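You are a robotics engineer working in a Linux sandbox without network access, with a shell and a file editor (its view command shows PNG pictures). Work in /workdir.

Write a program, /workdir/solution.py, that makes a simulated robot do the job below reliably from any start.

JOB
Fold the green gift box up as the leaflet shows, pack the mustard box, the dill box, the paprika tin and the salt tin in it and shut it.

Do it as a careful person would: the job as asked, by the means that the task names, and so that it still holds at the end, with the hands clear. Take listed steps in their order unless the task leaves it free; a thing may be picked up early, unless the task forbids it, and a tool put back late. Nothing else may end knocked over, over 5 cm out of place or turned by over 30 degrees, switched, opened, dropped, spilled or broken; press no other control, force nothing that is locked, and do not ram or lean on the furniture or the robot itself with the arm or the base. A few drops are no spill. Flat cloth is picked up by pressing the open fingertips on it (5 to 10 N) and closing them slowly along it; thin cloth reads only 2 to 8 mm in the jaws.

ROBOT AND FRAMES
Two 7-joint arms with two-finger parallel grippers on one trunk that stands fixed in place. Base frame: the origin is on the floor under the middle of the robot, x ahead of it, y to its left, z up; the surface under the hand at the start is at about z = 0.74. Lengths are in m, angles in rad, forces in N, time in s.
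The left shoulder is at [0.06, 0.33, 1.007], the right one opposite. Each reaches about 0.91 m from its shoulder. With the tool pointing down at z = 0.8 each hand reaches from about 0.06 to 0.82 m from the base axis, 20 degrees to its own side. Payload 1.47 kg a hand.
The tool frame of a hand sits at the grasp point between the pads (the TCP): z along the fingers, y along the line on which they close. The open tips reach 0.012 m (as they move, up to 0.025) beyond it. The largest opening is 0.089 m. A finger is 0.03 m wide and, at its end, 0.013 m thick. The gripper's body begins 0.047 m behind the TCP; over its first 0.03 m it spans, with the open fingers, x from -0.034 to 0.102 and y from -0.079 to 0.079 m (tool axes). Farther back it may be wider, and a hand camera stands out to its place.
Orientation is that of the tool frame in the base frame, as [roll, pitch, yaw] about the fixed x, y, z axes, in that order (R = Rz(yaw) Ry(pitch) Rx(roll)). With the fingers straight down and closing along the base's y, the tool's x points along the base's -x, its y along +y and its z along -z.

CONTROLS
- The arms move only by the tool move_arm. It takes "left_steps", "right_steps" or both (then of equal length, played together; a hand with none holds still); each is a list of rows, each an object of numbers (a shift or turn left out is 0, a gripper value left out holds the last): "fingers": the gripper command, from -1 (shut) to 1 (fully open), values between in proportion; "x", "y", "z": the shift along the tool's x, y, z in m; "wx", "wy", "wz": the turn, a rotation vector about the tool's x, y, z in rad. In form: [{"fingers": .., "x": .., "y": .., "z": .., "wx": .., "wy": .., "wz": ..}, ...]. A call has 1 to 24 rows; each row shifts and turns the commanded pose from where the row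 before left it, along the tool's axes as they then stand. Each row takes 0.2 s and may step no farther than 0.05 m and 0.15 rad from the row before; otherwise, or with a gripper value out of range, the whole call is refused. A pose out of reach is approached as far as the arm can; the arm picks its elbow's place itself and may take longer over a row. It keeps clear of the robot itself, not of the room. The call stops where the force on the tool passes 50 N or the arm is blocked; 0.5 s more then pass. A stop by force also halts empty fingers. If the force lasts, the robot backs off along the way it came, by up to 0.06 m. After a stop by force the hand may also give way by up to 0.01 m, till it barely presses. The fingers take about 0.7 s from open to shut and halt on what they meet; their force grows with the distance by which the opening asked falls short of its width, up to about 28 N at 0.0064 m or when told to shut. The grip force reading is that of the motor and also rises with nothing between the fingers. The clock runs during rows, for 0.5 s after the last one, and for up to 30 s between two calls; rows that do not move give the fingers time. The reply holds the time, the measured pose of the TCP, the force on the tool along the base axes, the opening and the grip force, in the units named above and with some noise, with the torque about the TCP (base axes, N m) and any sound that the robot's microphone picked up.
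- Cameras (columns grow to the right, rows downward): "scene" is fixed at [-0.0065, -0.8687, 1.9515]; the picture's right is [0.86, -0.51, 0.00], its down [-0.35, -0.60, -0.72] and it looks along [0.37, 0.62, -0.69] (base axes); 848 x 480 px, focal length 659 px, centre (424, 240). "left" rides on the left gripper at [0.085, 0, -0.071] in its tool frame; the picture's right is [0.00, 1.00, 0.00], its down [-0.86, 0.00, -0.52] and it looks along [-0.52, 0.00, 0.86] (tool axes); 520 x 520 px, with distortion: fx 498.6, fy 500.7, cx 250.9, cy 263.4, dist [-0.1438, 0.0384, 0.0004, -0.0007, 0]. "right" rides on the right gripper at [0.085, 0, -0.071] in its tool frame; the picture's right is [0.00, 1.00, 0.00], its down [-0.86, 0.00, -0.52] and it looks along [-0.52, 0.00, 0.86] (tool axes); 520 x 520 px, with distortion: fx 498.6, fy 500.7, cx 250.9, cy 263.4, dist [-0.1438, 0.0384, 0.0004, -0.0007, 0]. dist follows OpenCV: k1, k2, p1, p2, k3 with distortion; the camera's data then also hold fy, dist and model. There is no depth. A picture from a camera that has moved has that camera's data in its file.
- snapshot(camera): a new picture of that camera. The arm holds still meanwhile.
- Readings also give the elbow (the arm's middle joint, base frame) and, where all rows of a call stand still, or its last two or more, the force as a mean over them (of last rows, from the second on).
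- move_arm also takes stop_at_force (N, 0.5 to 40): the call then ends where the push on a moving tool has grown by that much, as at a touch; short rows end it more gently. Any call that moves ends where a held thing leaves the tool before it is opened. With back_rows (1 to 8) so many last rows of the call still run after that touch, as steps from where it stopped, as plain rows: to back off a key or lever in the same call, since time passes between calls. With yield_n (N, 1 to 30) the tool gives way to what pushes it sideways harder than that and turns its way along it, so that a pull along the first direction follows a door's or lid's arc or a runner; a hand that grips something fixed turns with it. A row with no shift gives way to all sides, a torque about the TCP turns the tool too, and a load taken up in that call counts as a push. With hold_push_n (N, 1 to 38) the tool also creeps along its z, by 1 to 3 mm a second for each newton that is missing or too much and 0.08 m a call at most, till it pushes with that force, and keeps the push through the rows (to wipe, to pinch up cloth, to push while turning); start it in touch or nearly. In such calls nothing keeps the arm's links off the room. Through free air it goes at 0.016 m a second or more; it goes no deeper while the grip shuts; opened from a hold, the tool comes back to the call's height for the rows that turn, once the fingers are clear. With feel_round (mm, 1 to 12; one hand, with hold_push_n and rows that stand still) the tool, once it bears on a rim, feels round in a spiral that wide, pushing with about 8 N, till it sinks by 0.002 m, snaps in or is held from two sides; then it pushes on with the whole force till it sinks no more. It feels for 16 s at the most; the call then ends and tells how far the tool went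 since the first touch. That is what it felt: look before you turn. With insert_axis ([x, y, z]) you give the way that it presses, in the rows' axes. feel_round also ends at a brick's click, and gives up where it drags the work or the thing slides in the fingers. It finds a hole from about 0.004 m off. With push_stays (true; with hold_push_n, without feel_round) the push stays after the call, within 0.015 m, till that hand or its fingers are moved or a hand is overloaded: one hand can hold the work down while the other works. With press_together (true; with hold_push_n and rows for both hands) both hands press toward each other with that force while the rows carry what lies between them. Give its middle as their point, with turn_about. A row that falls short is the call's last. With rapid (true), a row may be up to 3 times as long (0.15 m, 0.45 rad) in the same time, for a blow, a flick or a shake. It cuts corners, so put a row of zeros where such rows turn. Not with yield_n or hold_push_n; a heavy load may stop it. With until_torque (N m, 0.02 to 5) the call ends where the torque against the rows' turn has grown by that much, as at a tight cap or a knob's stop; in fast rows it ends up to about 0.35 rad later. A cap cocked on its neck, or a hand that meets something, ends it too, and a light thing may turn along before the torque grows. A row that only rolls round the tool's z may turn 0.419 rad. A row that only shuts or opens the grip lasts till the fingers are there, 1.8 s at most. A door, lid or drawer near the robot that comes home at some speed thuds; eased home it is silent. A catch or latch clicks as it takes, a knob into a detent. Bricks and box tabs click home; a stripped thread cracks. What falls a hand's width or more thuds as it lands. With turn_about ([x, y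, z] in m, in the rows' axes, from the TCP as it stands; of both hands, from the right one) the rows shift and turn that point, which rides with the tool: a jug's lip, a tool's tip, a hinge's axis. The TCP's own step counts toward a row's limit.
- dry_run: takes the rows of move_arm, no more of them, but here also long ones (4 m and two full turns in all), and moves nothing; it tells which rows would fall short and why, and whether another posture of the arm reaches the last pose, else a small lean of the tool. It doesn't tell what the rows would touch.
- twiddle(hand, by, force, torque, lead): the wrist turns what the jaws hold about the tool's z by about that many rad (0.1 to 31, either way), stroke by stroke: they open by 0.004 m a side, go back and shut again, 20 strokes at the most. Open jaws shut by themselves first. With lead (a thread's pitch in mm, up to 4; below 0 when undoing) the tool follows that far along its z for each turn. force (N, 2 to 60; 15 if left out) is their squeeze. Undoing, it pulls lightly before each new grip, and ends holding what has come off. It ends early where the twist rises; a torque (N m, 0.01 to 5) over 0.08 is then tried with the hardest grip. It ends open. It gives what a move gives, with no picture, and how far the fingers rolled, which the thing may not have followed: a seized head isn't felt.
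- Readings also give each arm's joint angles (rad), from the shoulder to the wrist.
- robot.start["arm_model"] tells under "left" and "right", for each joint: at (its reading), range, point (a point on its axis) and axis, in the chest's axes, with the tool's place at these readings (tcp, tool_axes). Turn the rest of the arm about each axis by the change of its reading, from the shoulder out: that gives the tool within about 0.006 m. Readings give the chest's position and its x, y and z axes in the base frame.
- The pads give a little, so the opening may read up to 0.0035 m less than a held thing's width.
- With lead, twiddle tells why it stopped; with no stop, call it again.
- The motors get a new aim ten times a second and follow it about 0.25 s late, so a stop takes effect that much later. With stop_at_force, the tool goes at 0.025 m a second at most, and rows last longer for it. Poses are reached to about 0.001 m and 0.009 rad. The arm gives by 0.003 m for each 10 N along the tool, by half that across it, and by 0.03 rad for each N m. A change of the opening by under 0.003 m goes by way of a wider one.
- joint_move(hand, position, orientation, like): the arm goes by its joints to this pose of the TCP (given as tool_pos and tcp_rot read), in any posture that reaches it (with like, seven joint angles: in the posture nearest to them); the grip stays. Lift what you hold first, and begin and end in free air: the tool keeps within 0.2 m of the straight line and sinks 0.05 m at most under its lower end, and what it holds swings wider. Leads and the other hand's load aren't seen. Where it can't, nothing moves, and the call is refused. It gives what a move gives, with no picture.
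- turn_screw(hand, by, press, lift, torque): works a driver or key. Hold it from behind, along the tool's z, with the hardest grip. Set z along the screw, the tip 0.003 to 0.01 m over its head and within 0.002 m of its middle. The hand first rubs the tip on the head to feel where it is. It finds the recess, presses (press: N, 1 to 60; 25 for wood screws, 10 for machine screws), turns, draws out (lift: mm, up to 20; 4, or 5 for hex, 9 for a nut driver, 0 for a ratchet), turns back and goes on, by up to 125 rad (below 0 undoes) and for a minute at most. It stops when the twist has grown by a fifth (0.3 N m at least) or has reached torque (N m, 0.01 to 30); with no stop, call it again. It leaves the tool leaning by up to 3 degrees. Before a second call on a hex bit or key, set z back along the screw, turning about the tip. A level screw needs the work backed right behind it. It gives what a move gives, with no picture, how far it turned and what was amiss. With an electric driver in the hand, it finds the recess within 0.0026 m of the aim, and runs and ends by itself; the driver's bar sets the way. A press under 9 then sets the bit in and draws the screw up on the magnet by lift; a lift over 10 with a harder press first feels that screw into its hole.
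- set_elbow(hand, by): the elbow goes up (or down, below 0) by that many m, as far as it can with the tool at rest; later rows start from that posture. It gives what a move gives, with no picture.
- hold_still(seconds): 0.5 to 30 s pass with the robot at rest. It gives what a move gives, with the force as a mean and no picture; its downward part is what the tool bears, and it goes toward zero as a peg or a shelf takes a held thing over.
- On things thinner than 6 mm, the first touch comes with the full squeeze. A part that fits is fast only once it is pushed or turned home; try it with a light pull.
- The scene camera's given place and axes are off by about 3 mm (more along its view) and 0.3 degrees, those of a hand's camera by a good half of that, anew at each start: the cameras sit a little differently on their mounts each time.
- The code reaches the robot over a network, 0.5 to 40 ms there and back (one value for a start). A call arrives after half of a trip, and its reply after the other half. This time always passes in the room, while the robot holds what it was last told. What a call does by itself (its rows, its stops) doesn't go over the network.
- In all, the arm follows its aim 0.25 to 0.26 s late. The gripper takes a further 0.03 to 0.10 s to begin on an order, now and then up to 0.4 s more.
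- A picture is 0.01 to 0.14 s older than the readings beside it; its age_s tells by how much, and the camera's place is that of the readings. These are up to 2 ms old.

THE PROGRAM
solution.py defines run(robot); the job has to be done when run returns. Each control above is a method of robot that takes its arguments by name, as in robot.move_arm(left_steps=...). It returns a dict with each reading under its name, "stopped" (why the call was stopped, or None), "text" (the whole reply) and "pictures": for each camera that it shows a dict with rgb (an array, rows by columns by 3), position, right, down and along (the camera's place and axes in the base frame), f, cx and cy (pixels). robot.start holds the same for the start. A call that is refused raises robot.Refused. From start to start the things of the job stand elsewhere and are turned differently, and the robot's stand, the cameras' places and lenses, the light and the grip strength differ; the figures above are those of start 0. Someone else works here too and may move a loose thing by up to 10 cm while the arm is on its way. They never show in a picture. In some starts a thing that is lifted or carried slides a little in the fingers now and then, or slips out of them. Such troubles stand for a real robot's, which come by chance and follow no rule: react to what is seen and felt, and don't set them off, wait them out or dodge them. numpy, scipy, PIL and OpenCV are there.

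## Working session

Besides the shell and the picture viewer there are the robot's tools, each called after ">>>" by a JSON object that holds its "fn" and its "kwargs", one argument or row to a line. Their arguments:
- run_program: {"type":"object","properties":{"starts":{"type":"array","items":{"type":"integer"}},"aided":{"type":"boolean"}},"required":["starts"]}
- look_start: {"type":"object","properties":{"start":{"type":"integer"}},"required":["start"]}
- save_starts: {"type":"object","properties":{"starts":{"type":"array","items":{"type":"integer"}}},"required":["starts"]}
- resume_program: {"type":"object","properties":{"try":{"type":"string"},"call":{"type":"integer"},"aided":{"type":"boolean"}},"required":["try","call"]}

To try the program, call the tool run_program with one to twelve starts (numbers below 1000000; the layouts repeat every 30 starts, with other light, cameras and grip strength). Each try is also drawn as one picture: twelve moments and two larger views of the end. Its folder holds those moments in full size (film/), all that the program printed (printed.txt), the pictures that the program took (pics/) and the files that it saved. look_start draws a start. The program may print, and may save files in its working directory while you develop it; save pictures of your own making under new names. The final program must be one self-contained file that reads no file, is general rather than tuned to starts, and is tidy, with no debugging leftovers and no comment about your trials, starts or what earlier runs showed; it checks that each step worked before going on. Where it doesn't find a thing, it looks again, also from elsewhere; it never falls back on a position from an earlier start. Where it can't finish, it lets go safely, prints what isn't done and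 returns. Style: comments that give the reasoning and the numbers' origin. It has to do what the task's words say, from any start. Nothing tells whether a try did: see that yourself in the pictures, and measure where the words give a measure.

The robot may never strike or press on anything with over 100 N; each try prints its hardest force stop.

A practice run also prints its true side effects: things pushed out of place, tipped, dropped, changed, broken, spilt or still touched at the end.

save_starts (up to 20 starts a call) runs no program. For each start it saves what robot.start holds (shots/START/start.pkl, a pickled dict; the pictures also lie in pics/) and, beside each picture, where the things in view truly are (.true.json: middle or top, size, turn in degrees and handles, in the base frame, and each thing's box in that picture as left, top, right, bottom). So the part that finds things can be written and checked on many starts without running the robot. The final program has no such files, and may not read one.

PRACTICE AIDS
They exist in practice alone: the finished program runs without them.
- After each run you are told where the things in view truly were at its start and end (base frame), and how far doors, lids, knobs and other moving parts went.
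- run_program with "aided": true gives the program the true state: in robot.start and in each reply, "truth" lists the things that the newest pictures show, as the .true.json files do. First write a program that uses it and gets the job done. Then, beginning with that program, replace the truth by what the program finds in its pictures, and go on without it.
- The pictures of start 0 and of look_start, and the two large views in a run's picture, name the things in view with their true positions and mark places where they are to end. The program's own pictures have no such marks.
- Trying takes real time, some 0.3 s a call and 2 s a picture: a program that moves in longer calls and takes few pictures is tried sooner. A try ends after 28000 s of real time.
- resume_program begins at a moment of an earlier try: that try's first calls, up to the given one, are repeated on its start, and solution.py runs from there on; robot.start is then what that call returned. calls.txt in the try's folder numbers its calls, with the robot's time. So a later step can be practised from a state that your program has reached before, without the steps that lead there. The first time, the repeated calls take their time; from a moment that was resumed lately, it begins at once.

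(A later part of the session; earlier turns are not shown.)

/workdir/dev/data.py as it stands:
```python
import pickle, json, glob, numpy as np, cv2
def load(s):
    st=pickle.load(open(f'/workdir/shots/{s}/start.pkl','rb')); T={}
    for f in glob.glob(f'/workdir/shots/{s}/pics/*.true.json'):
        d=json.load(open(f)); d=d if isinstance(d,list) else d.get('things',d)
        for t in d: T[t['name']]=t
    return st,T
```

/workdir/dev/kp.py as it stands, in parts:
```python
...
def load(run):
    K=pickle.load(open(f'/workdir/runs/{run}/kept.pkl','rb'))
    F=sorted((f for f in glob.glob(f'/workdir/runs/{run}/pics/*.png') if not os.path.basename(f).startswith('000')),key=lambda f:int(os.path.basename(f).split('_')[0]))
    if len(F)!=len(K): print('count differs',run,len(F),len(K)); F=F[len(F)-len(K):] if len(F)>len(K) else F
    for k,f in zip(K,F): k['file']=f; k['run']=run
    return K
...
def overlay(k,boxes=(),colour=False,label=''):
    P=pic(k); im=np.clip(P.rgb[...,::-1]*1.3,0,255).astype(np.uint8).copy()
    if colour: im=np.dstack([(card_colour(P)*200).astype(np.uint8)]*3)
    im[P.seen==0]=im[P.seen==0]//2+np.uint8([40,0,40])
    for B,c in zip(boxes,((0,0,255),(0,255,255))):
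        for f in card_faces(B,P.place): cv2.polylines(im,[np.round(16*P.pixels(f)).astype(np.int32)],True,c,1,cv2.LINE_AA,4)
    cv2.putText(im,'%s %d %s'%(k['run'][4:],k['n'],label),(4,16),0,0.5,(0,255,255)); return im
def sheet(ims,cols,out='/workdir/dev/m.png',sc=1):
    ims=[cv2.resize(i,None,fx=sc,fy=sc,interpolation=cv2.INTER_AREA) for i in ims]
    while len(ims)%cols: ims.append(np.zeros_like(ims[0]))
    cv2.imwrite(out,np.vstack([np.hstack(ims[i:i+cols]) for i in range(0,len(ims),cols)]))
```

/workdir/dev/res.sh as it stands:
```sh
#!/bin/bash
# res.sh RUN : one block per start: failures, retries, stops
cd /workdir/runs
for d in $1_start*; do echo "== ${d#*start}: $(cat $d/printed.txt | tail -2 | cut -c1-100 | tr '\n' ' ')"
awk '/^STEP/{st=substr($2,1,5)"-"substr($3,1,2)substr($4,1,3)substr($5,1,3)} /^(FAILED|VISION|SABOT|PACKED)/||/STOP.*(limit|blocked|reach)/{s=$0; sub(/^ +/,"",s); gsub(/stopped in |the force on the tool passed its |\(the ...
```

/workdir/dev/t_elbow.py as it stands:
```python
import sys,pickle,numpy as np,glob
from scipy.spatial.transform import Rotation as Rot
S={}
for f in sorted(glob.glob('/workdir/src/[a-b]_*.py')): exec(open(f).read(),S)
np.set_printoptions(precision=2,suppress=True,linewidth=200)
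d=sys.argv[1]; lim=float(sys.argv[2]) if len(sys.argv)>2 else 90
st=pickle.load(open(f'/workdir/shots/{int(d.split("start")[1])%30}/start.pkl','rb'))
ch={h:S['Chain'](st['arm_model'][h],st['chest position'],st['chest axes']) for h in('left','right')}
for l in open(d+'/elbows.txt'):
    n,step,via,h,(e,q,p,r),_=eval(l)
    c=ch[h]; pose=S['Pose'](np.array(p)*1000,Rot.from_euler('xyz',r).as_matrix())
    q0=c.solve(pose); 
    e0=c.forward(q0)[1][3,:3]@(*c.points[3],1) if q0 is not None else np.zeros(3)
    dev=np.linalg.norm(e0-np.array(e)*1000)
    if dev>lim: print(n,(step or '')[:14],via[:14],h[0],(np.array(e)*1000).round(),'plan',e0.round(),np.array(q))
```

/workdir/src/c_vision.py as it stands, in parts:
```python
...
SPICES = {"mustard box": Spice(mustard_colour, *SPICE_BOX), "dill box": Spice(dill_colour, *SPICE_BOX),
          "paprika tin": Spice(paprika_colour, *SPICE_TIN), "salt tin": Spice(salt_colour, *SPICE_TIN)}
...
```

```bash
cd /workdir; dev/res.sh 049; awk '/pack the paprika/{f=1} f' runs/049_start15/log.txt | cut -c1-220 | head -150; for s in 28 26; do python dev/t_elbow.py runs/049_start$s | tail -8; done
```

```text
== 15: Stopped, as the salt tin is not to be seen. Not done: pack the salt tin, bend the lid's wings and tu 
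   pack-thpaptin: SABOTAGE ('fall', 70, 0, 0, 0)
   pack-thpaptin: FAILED sabotage
   pack-thpaptin: PACKED paprika tin False False 224,6,9,8,0
   pack-thpaptin: PACKED paprika tin False False 212,-4,9,37,0
   pack-thsaltin: FAILED the salt tin is not to be seen
   pack-thsaltin: FAILED the salt tin is not to be seen
   pack-thsaltin: PACKED salt tin False False 340,129,13,-155,180
   pack-thsaltin: FAILED the salt tin is not to be seen
   pack-thsaltin: FAILED the salt tin is not to be seen
   pack-thsaltin: PACKED salt tin False False 340,129,13,-155,180
   pack-thsaltin: FAILED the salt tin is not to be seen
   pack-thsaltin: FAILED the salt tin is not to be seen
   pack-thsaltin: PACKED salt tin False False 340,129,13,-155,180
   pack-thsaltin: FAILED the salt tin is not to be seen
   pack-thsaltin: FAILED the salt tin is not to be seen
   pack-thsaltin: PACKED salt tin False False 340,129,13,-155,180
   pack-thsaltin: FAILED the salt tin is not to be seen
   pack-thsaltin: FAILED the salt tin is not to be seen
   pack-thsaltin: PACKED salt tin False False 340,129,13,-155,180
== 26: The box is folded, packed and shut. 
== 28: The box is folded, packed and shut. 
   raise-thfrowal: FAILED the front wall's edge has slipped off the fingers
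   fold-intherig: STOP row 2 (left hand): limit at 50 N 
   lift-thrigsid: FAILED posture [0.48, -0.024, 0.302, 1.593, 0.017, 1.025, -0.012] [0.79, -0.02, 0.0, 1.59, 0.0, 1.03, 0.0]
   pack-thpaptin: PACKED paprika tin True True 36,-1,30,-107,0
STEP pack the paprika tin call 296 cpu40
297 t545 move<grip:1674 r 17,43,407 F 0,-1,-1 o64 H1 box -1,-2,0,0 
298 t547 swing<travel:1674 r 234,147,169 F -1,0,0 o64 H0 box -1,-2,0,0 
299 t549 swing<travel:1674 r 229,166,79 F 0,-1,0 o64 H-0 box -1,-2,0,0 
300 snap right picture_<take 
301 t551 move<take:1674 r 224,177,45 F 0,0,1 o64 H0 box -1,-2,0,0 
302 t554 touch<take:1674 r 221,185,17 F 1,0,0 o64 H1 box -1,-2,0,0 
303 t556 move<grip:1674 r 221,186,14 F 0,0,-1 o46 H-1 box -1,-2,0,0 
304 t557 move<act:1678 r 222,186,88 F 0,1,-1 o46 H1 box -1,-2,0,0 p@222,184,87/0
305 t558 move<travel:1679 r 222,185,149 F 0,0,0 o46 H-0 box -1,-2,0,0 p@222,184,148/0
306 t560 move<travel:1679 r 201,4,90 F -1,-1,-1 o46 H-0 box -1,-2,0,0 p@201,2,90/0
307 t563 move<act:1680 r 34,3,87 F 1,0,0 o45 H0 box -1,-2,0,0 p@34,1,86/1
308 snap right picture_<act 
SABOTAGE ('fall', 70, 0, 0, 0)
309 t565 move<put_:1688 r 106,4,87 F -1,1,-1 o45 H1 box -1,-2,0,0 p@105,2,87/1
310 t566 move<grip:1688 r 105,4,88 F 0,0,-1 o51 H-0 box -1,-2,0,0 p@223,4,9/0
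FAILED sabotage
311 t567 move<grip:0 r 105,2,93 F 0,0,0 o76 H0 box -1,-2,0,0 
312 t568 move<withdraw:0 r 106,-30,189 F 0,0,0 o76 H-1 box -1,-2,0,0 
313 t570 swing<travel:0 r 18,42,409 F 0,0,-1 o76 H-0 box -1,-2,0,0 
314 t571 move<grip:0 r 20,41,414 F 1,0,1 o88 H-1 box -1,-2,0,0 
315 snap right picture_<look_at 
SURVEY 535,138,-90 box -1,-2,0,0 l=-39(-38) cpu0.4
PACKED paprika tin False False 224,6,9,8,0
316 t573 swing<travel:1674 r 40,19,314 F 0,1,1 o88 H0 box -1,-2,0,0 
317 snap right picture_<look_at 
318 t580 swing<travel:1674 r 343,56,314 F 1,0,0 o88 H-0 box -1,-2,0,0 
319 snap right picture_<look_at 
320 t587 move<grip:1674 r 344,60,308 F 0,0,0 o64 H-0 box -1,-2,0,0 
321 t589 swing<travel:1674 r 227,7,77 F 0,0,0 o64 H0 box -1,-2,0,0 
322 snap right picture_<take 
323 t590 move<take:1674 r 224,10,43 F 0,-1,0 o64 H0 box -1,-2,0,0 
324 t595 touch<take:1674 r 224,11,12 F 1,0,0 o64 H-0 box -1,-2,0,0 
325 t600 move<grip:1674 r 224,11,10 F 0,0,0 o49 H-0 box -1,-2,0,0 
326 t602 move<act:1678 r 223,10,82 F 0,-1,0 o36 H0 box -1,-2,0,0 p@211,-6,9/1 s@337,132,25/143
327 t607 move<travel:1679 r 203,3,81 F -1,0,0 o36 H-1 box -1,-2,0,0 s@339,127,13/180
328 t608 move<travel:1679 r 199,1,82 F 0,-1,0 o36 H0 box -1,-2,0,0 
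329 t610 move<act:1680 r 35,3,83 F 0,1,0 o36 H-0 box -1,-2,0,0 
330 snap right picture_<act 
331 t612 move<put_down:1688 r 32,2,36 F 0,-1,0 o36 H0 box -1,-2,0,0 
332 t614 touch<put_down:1688 r 33,2,21 F 0,0,0 o36 H0 box -1,-2,0,0 
333 t615 move<grip:1688 r 33,2,23 F -1,1,0 o54 H-0 box -1,-2,0,0 
334 t616 move<rise:1688 r 32,1,108 F 0,1,0 o54 H1 box -1,-2,0,0 
335 t620 swing<travel:0 r 16,43,406 F 0,0,0 o54 H0 box -1,-2,0,0 
336 t621 move<grip:0 r 19,40,414 F -1,1,-1 o89 H1 box -1,-2,0,0 
337 snap right picture_<look_at 
SURVEY 535,138,-90 box -1,-2,0,0 l=-39(-38) cpu0.4
PACKED paprika tin False False 212,-4,9,37,0
338 t623 swing<travel:1674 r 39,17,314 F 0,0,0 o89 H0 box -1,-2,0,0 
339 snap right picture_<look_at 
340 t629 swing<travel:1674 r 346,56,314 F 0,0,1 o89 H-1 box -1,-2,0,0 
341 snap right picture_<look_at 
342 t634 move<grip:1674 r 344,61,308 F 0,0,-1 o64 H1 box -1,-2,0,0 
343 t636 swing<travel:1674 r 214,-3,78 F 0,0,0 o64 H1 box -1,-2,0,0 
344 snap right picture_<take 
345 t638 move<take:1674 r 208,-4,42 F 0,0,0 o64 H0 box -1,-2,0,0 
346 t642 touch<take:1674 r 208,-4,12 F 0,0,0 o64 H0 box -1,-2,0,0 
347 t642 move<grip:1674 r 208,-4,9 F 0,0,0 o46 H0 box -1,-2,0,0 
348 t644 move<act:1678 r 209,-4,84 F 1,0,0 o46 H-0 box -1,-2,0,0 p@212,-4,84/0
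349 t648 move<travel:1679 r 200,2,82 F 0,-2,0 o46 H1 box -1,-2,0,0 p@200,5,83/1
350 t650 move<act:1680 r 32,2,84 F 0,0,-1 o46 H1 box -1,-2,0,0 p@32,5,84/0
351 snap right picture_<act 
352 t651 move<put_down:1688 r 34,2,38 F 0,1,0 o46 H1 box -1,-2,0,0 p@34,6,38/1
353 t653 touch<put_down:1688 r 34,2,30 F 1,0,0 o46 H-0 box -1,-2,0,0 p@34,5,30/1
354 t654 move<grip:1688 r 33,0,31 F 0,0,0 o55 H-0 box -1,-2,0,0 
355 t655 move<rise:1688 r 34,0,115 F 0,0,0 o55 H-0 box -1,-2,0,0 
356 t658 swing<travel:0 r 16,44,405 F 1,0,0 o55 H-0 box -1,-2,0,0 
357 t660 move<grip:0 r 19,41,414 F 0,0,0 o89 H1 box -1,-2,0,0 
358 snap right picture_<look_at 
SURVEY 535,139,-90 box 0,-2,0,0 l=-39(-38) cpu0.3
STEP pack the salt tin call 358 cpu64
359 t662 move<grip:1674 r 17,44,407 F 0,-1,0 o63 H-0 box 0,-2,0,0 
360 t664 swing<travel:1674 r 339,107,78 F 0,0,0 o63 H0 box 0,-2,0,0 
361 snap right picture_<take 
362 t666 swing<travel:1674 r 343,82,309 F 0,0,-1 o63 H-0 box 0,-2,0,0 
363 t668 move<grip:1674 r 346,77,315 F 0,-1,1 o89 H-1 box 0,-2,0,0 
364 snap right picture_<look_at 
365 t671 swing<travel:1674 r 345,56,315 F -1,0,0 o89 H-0 box 0,-2,0,0 
366 snap right picture_<look_at 
367 t674 swing<travel:1674 r 584,56,314 F 1,0,0 o89 H0 box 0,-2,0,0 
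368 snap right picture_<look_at 
369 t678 swing<travel:1674 r 104,60,315 F 0,0,0 o89 H-1 box 0,-2,0,0 
370 snap right picture_<look_at 
371 t683 swing<travel:1674 r 578,-154,288 F -1,0,0 o89 H-1 box 0,-2,0,0 
372 t684 swing<travel:1674 l -163,55,314 F 0,-1,0 o89 H1 box 0,-2,0,0 
373 snap left picture_<look_at 
FAILED the salt tin is not to be seen
374 t688 swing<travel:1674 l -301,-157,288 F 0,-1,1 o89 H1 box 0,-2,0,0 
375 t691 swing<travel:1674 r 346,78,315 F 0,0,0 o89 H-1 box 0,-2,0,0 
376 snap right picture_<look_at 
377 t693 swing<travel:1674 r 345,57,315 F 1,1,0 o89 H1 box 0,-2,0,0 
378 snap right picture_<look_at 
379 t696 swing<travel:1674 r 582,58,315 F 1,0,0 o89 H0 box 0,-2,0,0 
380 snap right picture_<look_at 
381 t700 swing<travel:1674 r 103,60,315 F 0,-1,1 o89 H-0 box 0,-2,0,0 
382 snap right picture_<look_at 
383 t703 swing<travel:1674 r 578,-154,288 F 1,1,0 o89 H0 box 0,-2,0,0 
384 t705 swing<travel:1674 l -163,55,314 F 0,0,-1 o89 H0 box 0,-2,0,0 
385 snap left picture_<look_at 
FAILED the salt tin is not to be seen
386 t708 swing<travel:0 l -301,-156,287 F 0,1,1 o89 H-1 box 0,-2,0,0 
387 t710 swing<travel:0 r 21,40,414 F 0,-1,1 o89 H-0 box 0,-2,0,0 
388 snap right picture_<look_at 
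SURVEY 535,138,-90 box -1,-2,0,0 l=-39(-38) cpu0.3
PACKED salt tin False False 340,129,13,-155,180
389 t713 swing<travel:1674 r 39,19,315 F -1,0,0 o89 H1 box -1,-2,0,0 
390 snap right picture_<look_at 
391 t716 swing<travel:1674 r 345,56,315 F 0,1,-1 o89 H-0 box -1,-2,0,0 
392 snap right picture_<look_at 
393 t720 swing<travel:1674 r 580,57,315 F 0,0,0 o89 H0 box -1,-2,0,0 
394 snap right picture_<look_at 
395 t723 swing<travel:1674 r 107,61,314 F 0,0,0 o89 H-0 box -1,-2,0,0 
396 snap right picture_<look_at 
397 t727 swing<travel:1674 r 580,-154,288 F 1,-1,0 o89 H-0 box -1,-2,0,0 
398 t728 swing<travel:1674 l -163,56,315 F 0,1,0 o89 H-0 box -1,-2,0,0 
399 snap left picture_<look_at 
FAILED the salt tin is not to be seen
400 t732 swing<travel:1674 l -302,-155,288 F 1,-1,-1 o89 H0 box -1,-2,0,0 
401 t734 swing<travel:1674 r 40,19,314 F 0,0,0 o89 H0 box -1,-2,0,0 
402 snap right picture_<look_at 
403 t737 swing<travel:1674 r 348,57,315 F 0,0,1 o89 H-0 box -1,-2,0,0 
404 snap right picture_<look_at 
405 t741 swing<travel:1674 r 584,57,315 F 0,0,0 o89 H-0 box -1,-2,0,0 
406 snap right picture_<look_at 
407 t744 swing<travel:1674 r 105,60,315 F -1,0,0 o89 H0 box -1,-2,0,0 
408 snap right picture_<look_at 
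409 t748 swing<travel:1674 r 580,-154,287 F 0,0,0 o89 H1 box -1,-2,0,0 
410 t750 swing<travel:1674 l -163,56,315 F 1,1,-1 o89 H1 box -1,-2,0,0 
411 snap left picture_<look_at 
FAILED the salt tin is not to be seen
412 t754 swing<travel:0 l -302,-155,288 F 0,0,1 o89 H0 box -1,-2,0,0 
413 t756 swing<travel:0 r 20,41,413 F -1,1,0 o89 H0 box -1,-2,0,0 
414 snap right picture_<look_at 
SURVEY 535,139,-90 box 0,-2,0,0 l=-39(-38) cpu0.4
PACKED salt tin False False 340,129,13,-155,180
415 t759 swing<travel:1674 r 40,19,315 F 0,0,0 o89 H0 box 0,-2,0,0 
416 snap right picture_<look_at 
417 t763 swing<travel:1674 r 346,57,315 F 0,0,0 o89 H-0 box 0,-2,0,0 
418 snap right picture_<look_at 
419 t767 swing<travel:1674 r 581,57,315 F 0,1,-1 o89 H-0 box 0,-2,0,0 
420 snap right picture_<look_at 
421 t772 swing<travel:1674 r 107,62,315 F 1,0,0 o89 H0 box 0,-2,0,0 
422 snap right picture_<look_at 
423 t776 swing<travel:1674 r 579,-154,288 F 0,0,-1 o89 H-0 box 0,-2,0,0 
424 t779 swing<travel:1674 l -163,56,314 F 0,0,0 o89 H-1 box 0,-2,0,0 
425 snap left picture_<look_at 
FAILED the salt tin is not to be seen
426 t783 swing<travel:1674 l -301,-155,287 F 0,0,0 o89 H0 box 0,-2,0,0 
427 t786 swing<travel:1674 r 41,19,314 F -1,-1,0 o89 H1 box 0,-2,0,0 
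428 snap right picture_<look_at 
194 lift the right move<get_under r [ 297. -351. 1192.] plan [ 257. -249. 1215.] [-0.25  0.78  0.73  2.02  0.89  0.64 -2.29]
195 lift the right move<act r [ 278. -308. 1210.] plan [ 217. -222. 1236.] [-0.09  0.69  0.82  1.97  0.94  0.55 -2.08]
196 lift the right move<act r [ 249. -359. 1233.] plan [ 225. -274. 1249.] [-0.34  0.57  0.75  2.07  0.89  0.78 -2.2 ]
```

```bash
cd /workdir; cat src/c_vision.py
```

```text
# ---------------------------------------------------------------------------
# Seeing. A thing is found by its colour, and then measured by fitting the
# silhouette of its known shape to the pictures.
# ---------------------------------------------------------------------------

AGREED = 0.7        # a silhouette that fits agrees to 0.9 or more, a wrong one to about 0.3


def ramp(values, no, yes):
    """0 at `no` and beyond, 1 at `yes` and beyond."""
    return np.clip((values - no) / (yes - no), 0, 1)


def square(size):
    return np.ones((size, size), np.uint8)


def filled(shape, polygons):
    image = np.zeros(shape, np.uint8)
    for polygon in polygons:
        cv2.fillPoly(image, [np.round(16 * polygon).astype(np.int32)], 1, shift=4)
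    return np.float32(image)


class Picture:
    """A picture without its lens distortion. Its colours are kept as logarithms of ratios,
    which shadows and the exposure leave alone."""

    def __init__(self, data, robot_balls, shift):
        self.R = np.array([data["right"], data["down"], data["along"]])
        self.place = 1000 * np.array(data["position"]) + shift @ self.R
        self.K = np.array([[data["f"], 0, data["cx"]], [0, data.get("fy", data["f"]), data["cy"]], [0, 0, 1]])
        rgb = cv2.undistort(np.float32(data["rgb"]), self.K, np.array(data.get("dist", np.zeros(5)), float))
        self.rgb = cv2.GaussianBlur(rgb, (0, 0), 0.7)
        red, green, blue = cv2.split(np.log(self.rgb + 4))
        self.red_green, self.green_blue, self.light = red - green, green - blue, (red + green + blue) / 3
        self.seen = np.ones(red.shape, np.float32)      # 0 where the robot is in the way
        for ball in robot_balls:
            depth = (ball[:3] - self.place) @ self.R[2]
            if depth > 1.6 * ball[3]:
                middle = self.pixels(ball[:3]).round().astype(int).tolist()
                cv2.circle(self.seen, middle, round(1.5 * ball[3] * data["f"] / depth), 0, -1)

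    def pixels(self, points):
        seen_from_here = (np.asarray(points) - self.place) @ self.R.T @ self.K.T
        return seen_from_here[..., :2] / np.maximum(seen_from_here[..., 2:], 5)

    def middle(self, z):
        """Where the line of sight meets a level plane."""
        return self.place + self.R[2] * (z - self.place[2]) / self.R[2, 2]

    def silhouette(self, faces):
        return filled(self.seen.shape, map(self.pixels, faces))


class Map:
    """A level plane from above: 1 where some picture shows the colour, -1 where none does,
    0 where nothing is seen. Unless told otherwise, it covers all that the arms can reach."""

    def __init__(self, pictures, colour, z, middle=(620, 25), half=(380, 775), cell=3.0):
        self.cell = cell
        self.x, self.y = np.meshgrid(*(np.arange(m - h, m + h, cell) for m, h in zip(middle, half)))
        layers = []
        for picture in pictures:
            where = np.float32(picture.pixels(np.dstack([self.x, self.y, np.full(self.x.shape, z)])))
            image = np.where(picture.seen > 0, cv2.GaussianBlur(colour(picture), (0, 0), 1), np.float32("nan"))
            layers.append(cv2.remap(image, where, None, cv2.INTER_NEAREST, borderValue=math.nan))
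        self.values = np.nan_to_num(2 * np.fmax.reduce(layers) - 1)

    def drawn(self, outlines, yaw, reach):
        """The outlines, turned by the yaw, as cells round the middle of a square of that reach."""
        half, fine = math.ceil(reach / self.cell), 3
        to_cells = turn(UP, yaw)[:2, :2].T * fine / self.cell
        size = 2 * half + 1
        image = filled((fine * size,) * 2, (outline[:, :2] @ to_cells + fine * half + 1 for outline in outlines))
        return cv2.resize(image, (size, size), interpolation=cv2.INTER_AREA)

    def weighed(self, weights):
        return cv2.filter2D(self.values, -1, weights, borderType=cv2.BORDER_CONSTANT)

    def mean(self, shape):
        return self.weighed(shape / shape.sum())

    def best(self, scores_at, yaws):
        """The best score, and its place (x, y, yaw)."""
        found = []
        for yaw in yaws:
            scores = scores_at(yaw)
            cell = scores.argmax()
            found.append((scores.flat[cell], vec(self.x.flat[cell], self.y.flat[cell], yaw)))
        return max(found, key=lambda item: item[0])

    def search(self, outlines, yaws):
        """The place at which a shape covers most of the colour and has least of it round about."""
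        reach = max(np.linalg.norm(outline[:, :2], axis=1).max() for outline in outlines) + 5 * self.cell

        def scores_at(yaw):
            shape = self.drawn(outlines, yaw, reach)
            return self.weighed(2 * shape - cv2.dilate(shape, square(9)))

        return self.best(scores_at, yaws)[1]


class Fit:
    """Fits a shape to pictures. `faces(values, picture)` gives its faces for the values that are sought."""

    def __init__(self, pictures, colour, faces):
        self.views = [(picture, colour(picture)) for picture in pictures]
        self.faces = faces

    def misfit(self, values, blur):
        """Where silhouette and colour differ, blurred over that many pixels. Its square is an area in pixels."""
        parts = []
        for picture, colour in self.views:
            differing = (picture.silhouette(self.faces(values, picture)) - colour) * picture.seen
            small = cv2.resize(differing, None, fx=1 / blur, fy=1 / blur, interpolation=cv2.INTER_AREA)
            parts.append(blur * cv2.GaussianBlur(small, (0, 0), 1).ravel())
        return np.concatenate(parts)

    def wrong_area(self, values):
        return float(np.square(self.misfit(values, 4)).sum())

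    def refine(self, guess, steps, blurs):
        """Gauss-Newton from coarse to fine. A value's step moves its edge by about a pixel.
        A faint pull towards the guess keeps those values in place that the pictures don't show."""
        values, pull = np.array(guess, float), 0.02
        for blur in blurs:
            moves = np.diag(steps) * blur / 2
            for _ in range(6):
                J = np.array([self.misfit(values + move, blur) - self.misfit(values - move, blur) for move in moves]) / blur
                change = np.linalg.solve(J @ J.T + (pull + 2 / blur) * np.eye(len(values)),
                                         -J @ self.misfit(values, blur) - pull * (values - guess) / steps)
                values += np.clip(change, -3 * blur, 3 * blur) * steps
                if np.abs(change).max() < 0.1 * blur:
                    break
        return values

    def agreement(self, values):
        """1 if all along the outline the colour is inside and not outside, 0 if the two don't differ."""
        good, length = 0.0, 0.0
        for picture, colour in self.views:
            shape = cv2.morphologyEx(picture.silhouette(self.faces(values, picture)), cv2.MORPH_CLOSE, square(7))
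            inside = cv2.erode(shape, square(7)) - cv2.erode(shape, square(11))
            outside = cv2.dilate(shape, square(11)) - cv2.dilate(shape, square(7))
            good += ((inside * (colour > 0.5) + outside * (colour < 0.5)) * picture.seen).sum()
            length += ((inside + outside) * picture.seen).sum()
        return 2 * good / length - 1 if length > 400 else 0.0


# The card.

def card_colour(picture):
    """Red against green is about -0.4 on the card, 0 on grey things and 0.3 on the wood."""
    card = np.float32((picture.red_green < -0.13) & (picture.green_blue > -0.04))
    # A threshold moves a blurred edge towards its darker side. Along the outline, the card's share
    # of each pixel is therefore taken from where the pixel lies between its neighbours.
    near = cv2.getStructuringElement(cv2.MORPH_ELLIPSE, (9, 9))
    green = picture.rgb[..., 1] - picture.rgb[..., 0]
    share = (green - cv2.erode(green, near)) / (cv2.morphologyEx(green, cv2.MORPH_GRADIENT, near) + 1e-3)
    return np.where(cv2.morphologyEx(card, cv2.MORPH_GRADIENT, near) > 0, ramp(share, 0.2, 0.8), card)


def card_faces(box, eye):
    """The side of each panel that is turned to the eye. The cut edges are brown and don't count."""
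    faces = []
    for name, (R, t) in box.frames().items():
        outline = np.array(PANELS[name].outline)
        w = CARD if (eye - t) @ R[:, 2] > CARD / 2 else 0.0
        faces.append(np.c_[outline, np.full(len(outline), w)] @ R.T + t)
    return faces


PLACE_STEPS = [0.8, 0.8, 0.3]       # mm, mm, degrees: about a pixel each, seen from 0.4 m


def box_fit(pictures, box, creases=()):
    """The fit of the box's place and of these creases, the values to begin with, and the box for given values."""
    def box_of(values):
        return box.at(*values[:3]).folded(dict(zip(creases, values[3:])))

    fit = Fit(pictures, card_colour, lambda values, picture: card_faces(box_of(values), picture.place))
    return fit, vec(box.x, box.y, box.yaw, *(box.folds.get(name, 0.0) for name in creases)), box_of


def measure_box(pictures, box, creases=()):
    """The box as the pictures show it, if it is roughly where it is thought to be; else None."""
    fit, values, box_of = box_fit(pictures, box)
    fit, values, box_of = box_fit(pictures, box_of(fit.refine(values, PLACE_STEPS, (16, 8))), creases)
    # A crease may be far from where it is thought to be; another angle has to fit clearly better.
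    for i in range(3, len(values)):
        others = [np.r_[values[:i], angle, values[i + 1:]] for angle in range(-50, 111, 10)]
        panel = list(PANELS).index(creases[i - 3])
        others = [other for other in others if card_faces(box_of(other), UP)[panel][:, 2].min() > TABLE - 3]
        best = min(others, key=fit.wrong_area, default=values)
        if fit.wrong_area(best) < fit.wrong_area(values) - 250:
            values = best
    values = fit.refine(values, PLACE_STEPS + [0.6] * len(creases), (8, 4, 2))
    return box_of(values) if fit.agreement(values) > AGREED else None


def search_box(pictures, box, yaws, creases=()):
    """The box wherever the pictures show it, or None."""
    place = Map(pictures, card_colour, TABLE + CARD).search(card_faces(box.at(0, 0, 0), 2000 * UP), yaws)
    return measure_box(pictures, box.at(*place), creases)


def box_moved(picture, box):
    """Whether a picture from close by fits a box that lies 2 to 10 cm off clearly better."""
    fit, values, _ = box_fit([picture], box)
    shifts = [r * vec(cos(a), sin(a), 0) for r in (20, 40, 70, 100) for a in range(0, 360, 30)]
    return min(fit.wrong_area(values + shift) for shift in shifts) < 0.5 * fit.wrong_area(values) - 2000


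def calibrated(pictures, cameras, box):
    """The flat blank, and how far each camera is from its given place (along its own axes).

    That error is about 2 mm and turns with the hand, so views with different headings show it."""
    def faces(values, picture):
        shift = values[3:].reshape(-1, 3)[list(OTHER).index(cameras[pictures.index(picture)])]
        return [face - shift @ picture.R for face in card_faces(box.at(*values[:3]), picture.place)]

    fit = Fit(pictures, card_colour, faces)
    values = fit.refine(np.r_[box.x, box.y, box.yaw, np.zeros(6)], PLACE_STEPS + [0.8, 0.8, 2.0] * 2, (8, 4, 2))
    if fit.agreement(values) < AGREED or np.abs(values[3:].reshape(-1, 3)[:, :2]).max() > 7:
        return None     # the blank was moved between the pictures
    return box.at(*values[:3]), dict(zip(OTHER, values[3:].reshape(-1, 3)))


# The table and the tray.

def wood_colour(picture):
    """Red against blue is 0.65 or more on the wood, and 0.4 at most on the tray and the floor."""
    return ramp(picture.red_green + picture.green_blue, 0.45, 0.62) * ramp(picture.green_blue - picture.red_green, 0.45, 0.3)


def table_edge(pictures):
    """The x of the table's front edge. Card may jut out over it and tells nothing."""
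    wood, card = Map(pictures, wood_colour, TABLE), Map(pictures, card_colour, TABLE)
    wood_beyond = np.cumsum((wood.values * (card.values < 0)).sum(axis=0)[::-1])
    return wood.x[0, ::-1][wood_beyond.argmax()]


def rectangle(length, width):
    return np.array([(-1, -1), (1, -1), (1, 1), (-1, 1)]) * (length / 2, width / 2)


TRAY_SIZE = (270.0, 170.0, 12.0)
TRAY_FLOOR = 4.0


def search_tray(pictures, near):
    """The tray's place: the rectangle round the spices that is not wood."""
    view = Map(pictures, lambda picture: 1 - wood_colour(picture), TABLE + TRAY_SIZE[2], near, (200, 200))
    return view.search([rectangle(*TRAY_SIZE[:2])], range(0, 180, 3))


# The spices. Each is 18 mm high and has a white label in the middle of its coloured top.
# The ramps reach from a white thing to the colour; glare leaves about half of that.

def mustard_colour(picture):
    return ramp(picture.green_blue - picture.red_green, 0.1, 0.5) * (picture.red_green > 0)


def dill_colour(picture):
    return ramp(picture.green_blue, 0.1, -0.3)


def paprika_colour(picture):
    return ramp(picture.red_green - picture.green_blue, 0.0, 0.5)


def grey_colour(picture):
    return ramp(np.abs(picture.red_green) + np.abs(picture.green_blue), 0.6, 0.4)


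def salt_colour(picture):
    darker_than_label = ramp(cv2.dilate(picture.light, square(81)) - picture.light, 0.3, 1.3)
    return grey_colour(picture) * darker_than_label


Spice = namedtuple("Spice", "colour outline label width round")
SPICE_HEIGHT = 18.0
SPICE_TOP = TABLE + TRAY_FLOOR + SPICE_HEIGHT
SPICE_BOX = rectangle(66, 42), rectangle(56, 16), 42.0, False
SPICE_TIN = np.array([(23 * cos(a), 23 * sin(a)) for a in range(0, 360, 15)]), rectangle(29, 11), 46.0, True
SPICES = {"mustard box": Spice(mustard_colour, *SPICE_BOX), "dill box": Spice(dill_colour, *SPICE_BOX),
          "paprika tin": Spice(paprika_colour, *SPICE_TIN), "salt tin": Spice(salt_colour, *SPICE_TIN)}


def overturned(spice):
    """Underneath it has no label, and a tin is of bare metal there."""
    return spice._replace(colour=grey_colour if spice.round else spice.colour, label=None)


def search_spice(picture, spice, top, near, reach):
    """The place (x, y, yaw) of a spice whose top is at this height, within reach of a spot; or None.

    The top must have more of the colour than both its label and its surroundings."""
    view = Map([picture], spice.colour, top, near[:2], (reach + 45,) * 2, 1.5)

    def scores_at(yaw):
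        face, wider = (view.drawn([scale * spice.outline], yaw, 55) for scale in (1, 1.35))
        if spice.label is None:
            return view.mean(face) - view.mean(wider - face) - 0.6      # the corner of a larger thing stands out by 1.1
        label = view.drawn([spice.label], yaw, 55)
        on_label, on_face, round_about = map(view.mean, (label, face - label, wider - face))
        return np.sqrt(np.maximum(on_face - on_label, 0) * np.maximum(on_face - round_about, 0))

    score, place = view.best(scores_at, range(0, 180, 15))
    score, place = view.best(scores_at, np.arange(-8, 9, 2) + place[2])
    return place if score > 0.7 else None     # a spice scores 0.9 to 1.6, other things 0.5 at most
```

```bash
cd /workdir; ls runs/049_start15/pics | tail -50 | tr '\n' ' '; cat dev/kp.py | head -60
```

```text
486_right.json 486_right.png 489_left.json 489_left.png 492_right.json 492_right.png 494_right.json 494_right.png 496_right.json 496_right.png 498_right.json 498_right.png 501_right.json 501_right.png 504_left.json 504_left.png 507_right.json 507_right.png 509_right.json 509_right.png 511_right.json 511_right.png 513_right.json 513_right.png 516_left.json 516_left.png 519_right.json 519_right.png 521_right.json 521_right.png 524_right.json 524_right.png 526_right.json 526_right.png 528_right.json 528_right.png 531_left.json 531_left.png 534_right.json 534_right.png 536_right.json 536_right.png 538_right.json 538_right.png 540_right.json 540_right.png 543_left.json 543_left.png 547_right.json 547_right.png # kept pictures of a run, with the truth
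import sys,os,glob,json,pickle,time,cv2,numpy as np
np.set_printoptions(precision=1,suppress=True,linewidth=170)
S={}
for f in sorted(glob.glob('/workdir/src/[a-f]_*.py')): exec(compile(open(f).read(),f,'exec'),S)
globals().update(S)
NAMES = {'front wall': 'front', 'back wall': 'back', 'lid': 'lid', 'tuck flap': 'tuck'}
for s_, n_ in ((-1, 'left'), (1, 'right')):
    for a_, b_ in (('front ear', 'front ear'), ('back ear', 'back ear'), ('lid wing', 'wing'), ('outer wall', 'outer'), ('wall top', 'strip'), ('inner wall', 'inner')):
        NAMES[n_ + ' ' + a_] = (b_, s_)
SHORT = {v: ''.join(w[0] for w in k.split()) for k, v in NAMES.items()}
def load(run):
    K=pickle.load(open(f'/workdir/runs/{run}/kept.pkl','rb'))
    F=sorted((f for f in glob.glob(f'/workdir/runs/{run}/pics/*.png') if not os.path.basename(f).startswith('000')),key=lambda f:int(os.path.basename(f).split('_')[0]))
    if len(F)!=len(K): print('count differs',run,len(F),len(K)); F=F[len(F)-len(K):] if len(F)>len(K) else F
    for k,f in zip(K,F): k['file']=f; k['run']=run
    return K
def data_of(k):
    d=json.load(open(k['file'][:-3]+'json')); d['rgb']=cv2.imread(k['file'])[...,::-1].copy(); return d
def pic(k): return Picture(data_of(k),k['balls'],k['state']['shifts'][k['camera']])
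def believed(k): return Box(*k['state']['box'])
def truth(k):
    b=k['truth']['green gift box']; B=believed(k)
    return Box(1000*b['centre'][0],1000*b['centre'][1],B.yaw+wrap(b['yaw']-B.yaw),{**B.folds,**{NAMES[n]:t['now'] for n,t in k['truth'].items() if n in NAMES and 'now' in t}})
def err(B,T): return np.r_[T.from_base(B.origin)[:2],wrap(B.yaw-T.yaw)]
def overlay(k,boxes=(),colour=False,label=''):
    P=pic(k); im=np.clip(P.rgb[...,::-1]*1.3,0,255).astype(np.uint8).copy()
    if colour: im=np.dstack([(card_colour(P)*200).astype(np.uint8)]*3)
    im[P.seen==0]=im[P.seen==0]//2+np.uint8([40,0,40])
    for B,c in zip(boxes,((0,0,255),(0,255,255))):
        for f in card_faces(B,P.place): cv2.polylines(im,[np.round(16*P.pixels(f)).astype(np.int32)],True,c,1,cv2.LINE_AA,4)
    cv2.putText(im,'%s %d %s'%(k['run'][4:],k['n'],label),(4,16),0,0.5,(0,255,255)); return im
def sheet(ims,cols,out='/workdir/dev/m.png',sc=1):
    ims=[cv2.resize(i,None,fx=sc,fy=sc,interpolation=cv2.INTER_AREA) for i in ims]
    while len(ims)%cols: ims.append(np.zeros_like(ims[0]))
    cv2.imwrite(out,np.vstack([np.hstack(ims[i:i+cols]) for i in range(0,len(ims),cols)]))
```

```bash
cd /workdir; cat > dev/t_over.py <<'EOF'
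from kp import *
K=load('049_start15')
ks=[k for k in K if k['n'] in (319,322,341,361,364,366)]
sheet([overlay(k) for k in ks],3)
EOF
cd dev; OMP_NUM_THREADS=1 python t_over.py
```

```text
(no output)
```

View /workdir/dev/m.png

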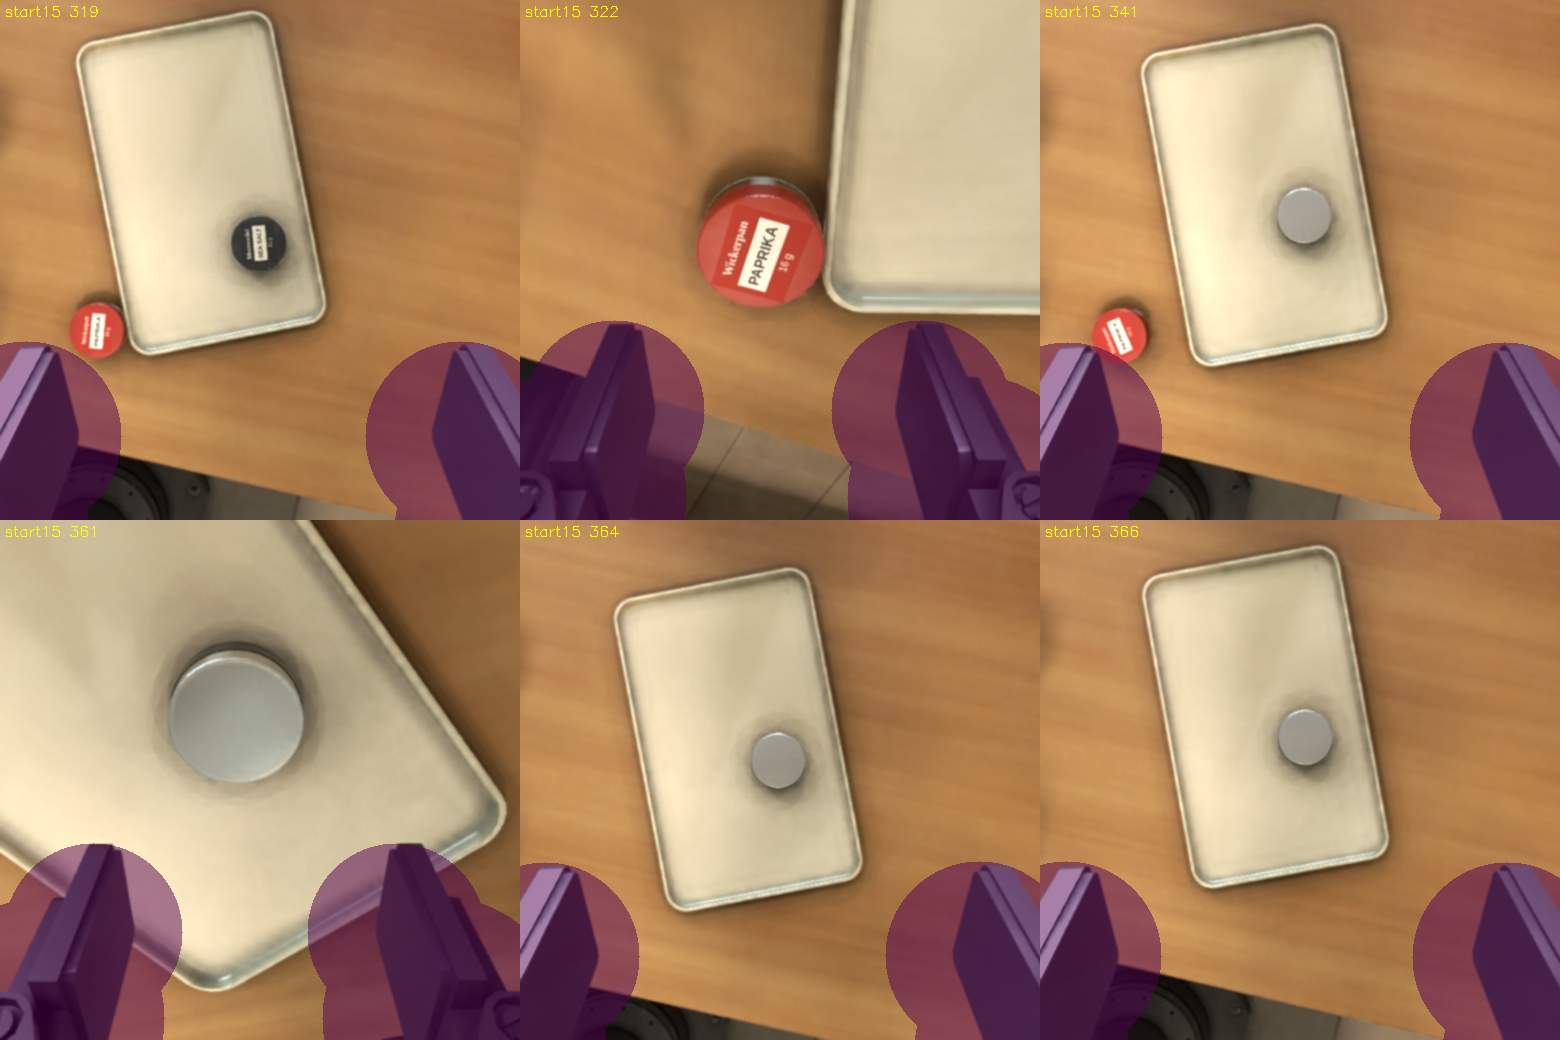

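```bash
cd /workdir; ls -t dev/*.py | head -12; grep -l overturned dev/*.py; for f in $(grep -l overturned dev/t_*.py); do echo "== $f"; cat $f; done; cat dev/plan.py | head -120
```

```text
dev/t_over.py
dev/x_sab2.py
dev/fake.py
dev/x_jm.py
dev/plan.py
dev/t_elbow.py
dev/x_short.py
dev/x_room.py
dev/t_raise.py
dev/x_drag.py
dev/x_cur.py
dev/x_sab3.py
# runs the whole job on a kinematic stand-in (no vision, no physics): reach, collisions, number of carries
import sys,glob,json,time; sys.path.insert(0,'/workdir/dev')
import numpy as np
from fake import Fake
import v0
from data import load
import os
SMOKE=os.environ.get('SMOKE')
if SMOKE: os.makedirs('/tmp/smoke',exist_ok=True); os.chdir('/tmp/smoke'); os.system('rm -f /tmp/smoke/*')
def test(start,move=None,verbose=False):
    S={}
    for f in ['/workdir/solution.py'] if SMOKE else sorted(glob.glob('/workdir/src/[a-h]_*.py')): exec(compile(open(f).read(),f,'exec'),S)
    st,T=load(start); b,_=v0.true_box(T); f=Fake(S,start); f.hands=5
    Scene,Arms,Box=S['Scene'],S['Arms'],S['Box']; out=[]
    sp={n:np.array([1000*T[n]['centre'][0],1000*T[n]['centre'][1],T[n]['yaw']]) for n in S['SPICES']}
    if move is not None: b=Box(b.x+move[0],b.y+move[1],b.yaw)
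    if not SMOKE: Scene.picture=lambda s,c: type('P',(),{'middle':lambda s,z:np.zeros(3)})()
    S['box_moved']=lambda *a: False
    S['search_box']=lambda *a: Box(b.x,b.y,b.yaw)
    S['calibrated']=lambda p,c,box:(box,{})
    S['table_edge']=lambda p: json.load(open('/workdir/dev/edges.json'))[str(start)]
    S['measure_box']=lambda p,box,c: box
    names={id(v):k for k,v in S['SPICES'].items()}
    def search_spice(p,spice,*a):
        c=sys._getframe(1)
        if c.f_code.co_name=='done':
            k=c.f_locals['self']; return np.r_[k.box.to_base(k.slot)[:2],k.box.yaw+90]
        return sp[names[id(spice)]]
    S['search_spice']=search_spice
    S['search_tray']=lambda p,m: np.r_[m,sp['dill box'][2]-3]
    g=Arms.grip
    def grip(s,h,o):
        g(s,h,o); c=sys._getframe(1); s.clicks+=1
        return c.f_locals['self'].spice.width if c.f_code.co_name=='take' else 3
    Arms.grip=grip
    S['Pack'].is_held=lambda s: True
    op=Arms.opening; Arms.opening=lambda s,h: 7 if sys._getframe(1).f_code.co_name=='fold_wing' else op(s,h)
    le=S['RaiseFront'].lift_edge
    def lift(s,*a):
        fo=Arms.force; Arms.force=lambda s_,h: -20*a[0].inwards*(sys._getframe(1).f_code.co_name=='lift_edge'); le(s,*a); Arms.force=fo
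    S['RaiseFront'].lift_edge=lift
    Arms.touch_=Arms.touch; Arms.touch=lambda s,*a: s.touch_(*a) or True
    bp=S['best_place']
    def best_place(scene,steps):
        t=time.time(); r=bp(scene,steps); out.append('%s@%.0f,%.0f,%.0f[%.0fs]'%(type(steps[0]).__name__[:6]+('%+d'%steps[0].side),r.x-scene.edge,r.y,r.yaw,time.time()-t)); return r
    S['best_place']=best_place
    pl=S['RaiseFront'].plan
    def plan(s,*a):
        t=time.time(); r=pl(s,*a); bx=s.box
        if r is None: out.append('no(%.0f,%.0f,%.0f)%s'%(bx.x,bx.y,bx.yaw,a)); return r
        z=-r[3].R[:,2]@s.box.R; tip=s.box.from_base(r[3].p+r[3].R[:,2]*24.5)
        out.append('%s a%.0f>%.0f c%d H(%.0f,%.0f) az%.0f l%.0f c%d[%.0fs]'%('lr'[r[0]>0],r[1].crease[0],r[2].crease[0],r[1].camera,tip[0],tip[1],np.degrees(np.arctan2(z[1],z[0])),np.degrees(np.arccos(z[2])),np.sign(r[3].R[:,0]@(z*[1,1,0]@s.box.R.T)),time.time()-t)); return r
    S['RaiseFront'].plan=plan
    pp=S['Pack'].plan
    def pplan(s,*a):
        t=time.time(); r=pp(s,*a); out.append('%s%s[%.0fs]'%(s.spice_name[0],r and r[1],time.time()-t)); return r
    S['Pack'].plan=pplan
    sa=S['ShutLid'].act
    def sact(s): out.append('shut%d'%s.along); sa(s); s.felt_shut=True
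    S['ShutLid'].act=sact
    F=S['Failed']
    def init(s,m): Exception.__init__(s,m); ('come out' in m) or out.append('!!'+m)
    if not SMOKE: F.__init__=init
    S['print']=lambda m: out.append('' if 'folded, packed' in m else m[:90])
    t=time.time(); S['run'](f)
    print(start,'t%.0f cpu%.0f'%(f.r['t'],time.time()-t),' '.join(out),flush=True)
if __name__=='__main__':
    for a in sys.argv[1:]: test(int(a))
```

```bash
cd /workdir/dev; cat > t_over.py <<'EOF'
from kp import *
ex=[]
for d in sorted(glob.glob('/workdir/runs/*/kept.pkl')):
    run=d.split('/')[-2]
    try: K=pickle.load(open(d,'rb'))
    except Exception as e: continue
    ns=[(k['n'],n) for k in K for n,t in k['truth'].items() if n in SPICES and t.get('tilt',0)>150 and k['camera']!='scene']
    if ns: print(run,len(ns),ns[:6])
EOF
OMP_NUM_THREADS=1 python t_over.py
```

```text
Traceback (most recent call last):
  File "/workdir/dev/t_over.py", line 7, in <module>
    ns=[(k['n'],n) for k in K for n,t in k['truth'].items() if n in SPICES and t.get('tilt',0)>150 and k['camera']!='scene']
                                         ~^^^^^^^^^
TypeError: tuple indices must be integers or slices, not str
```

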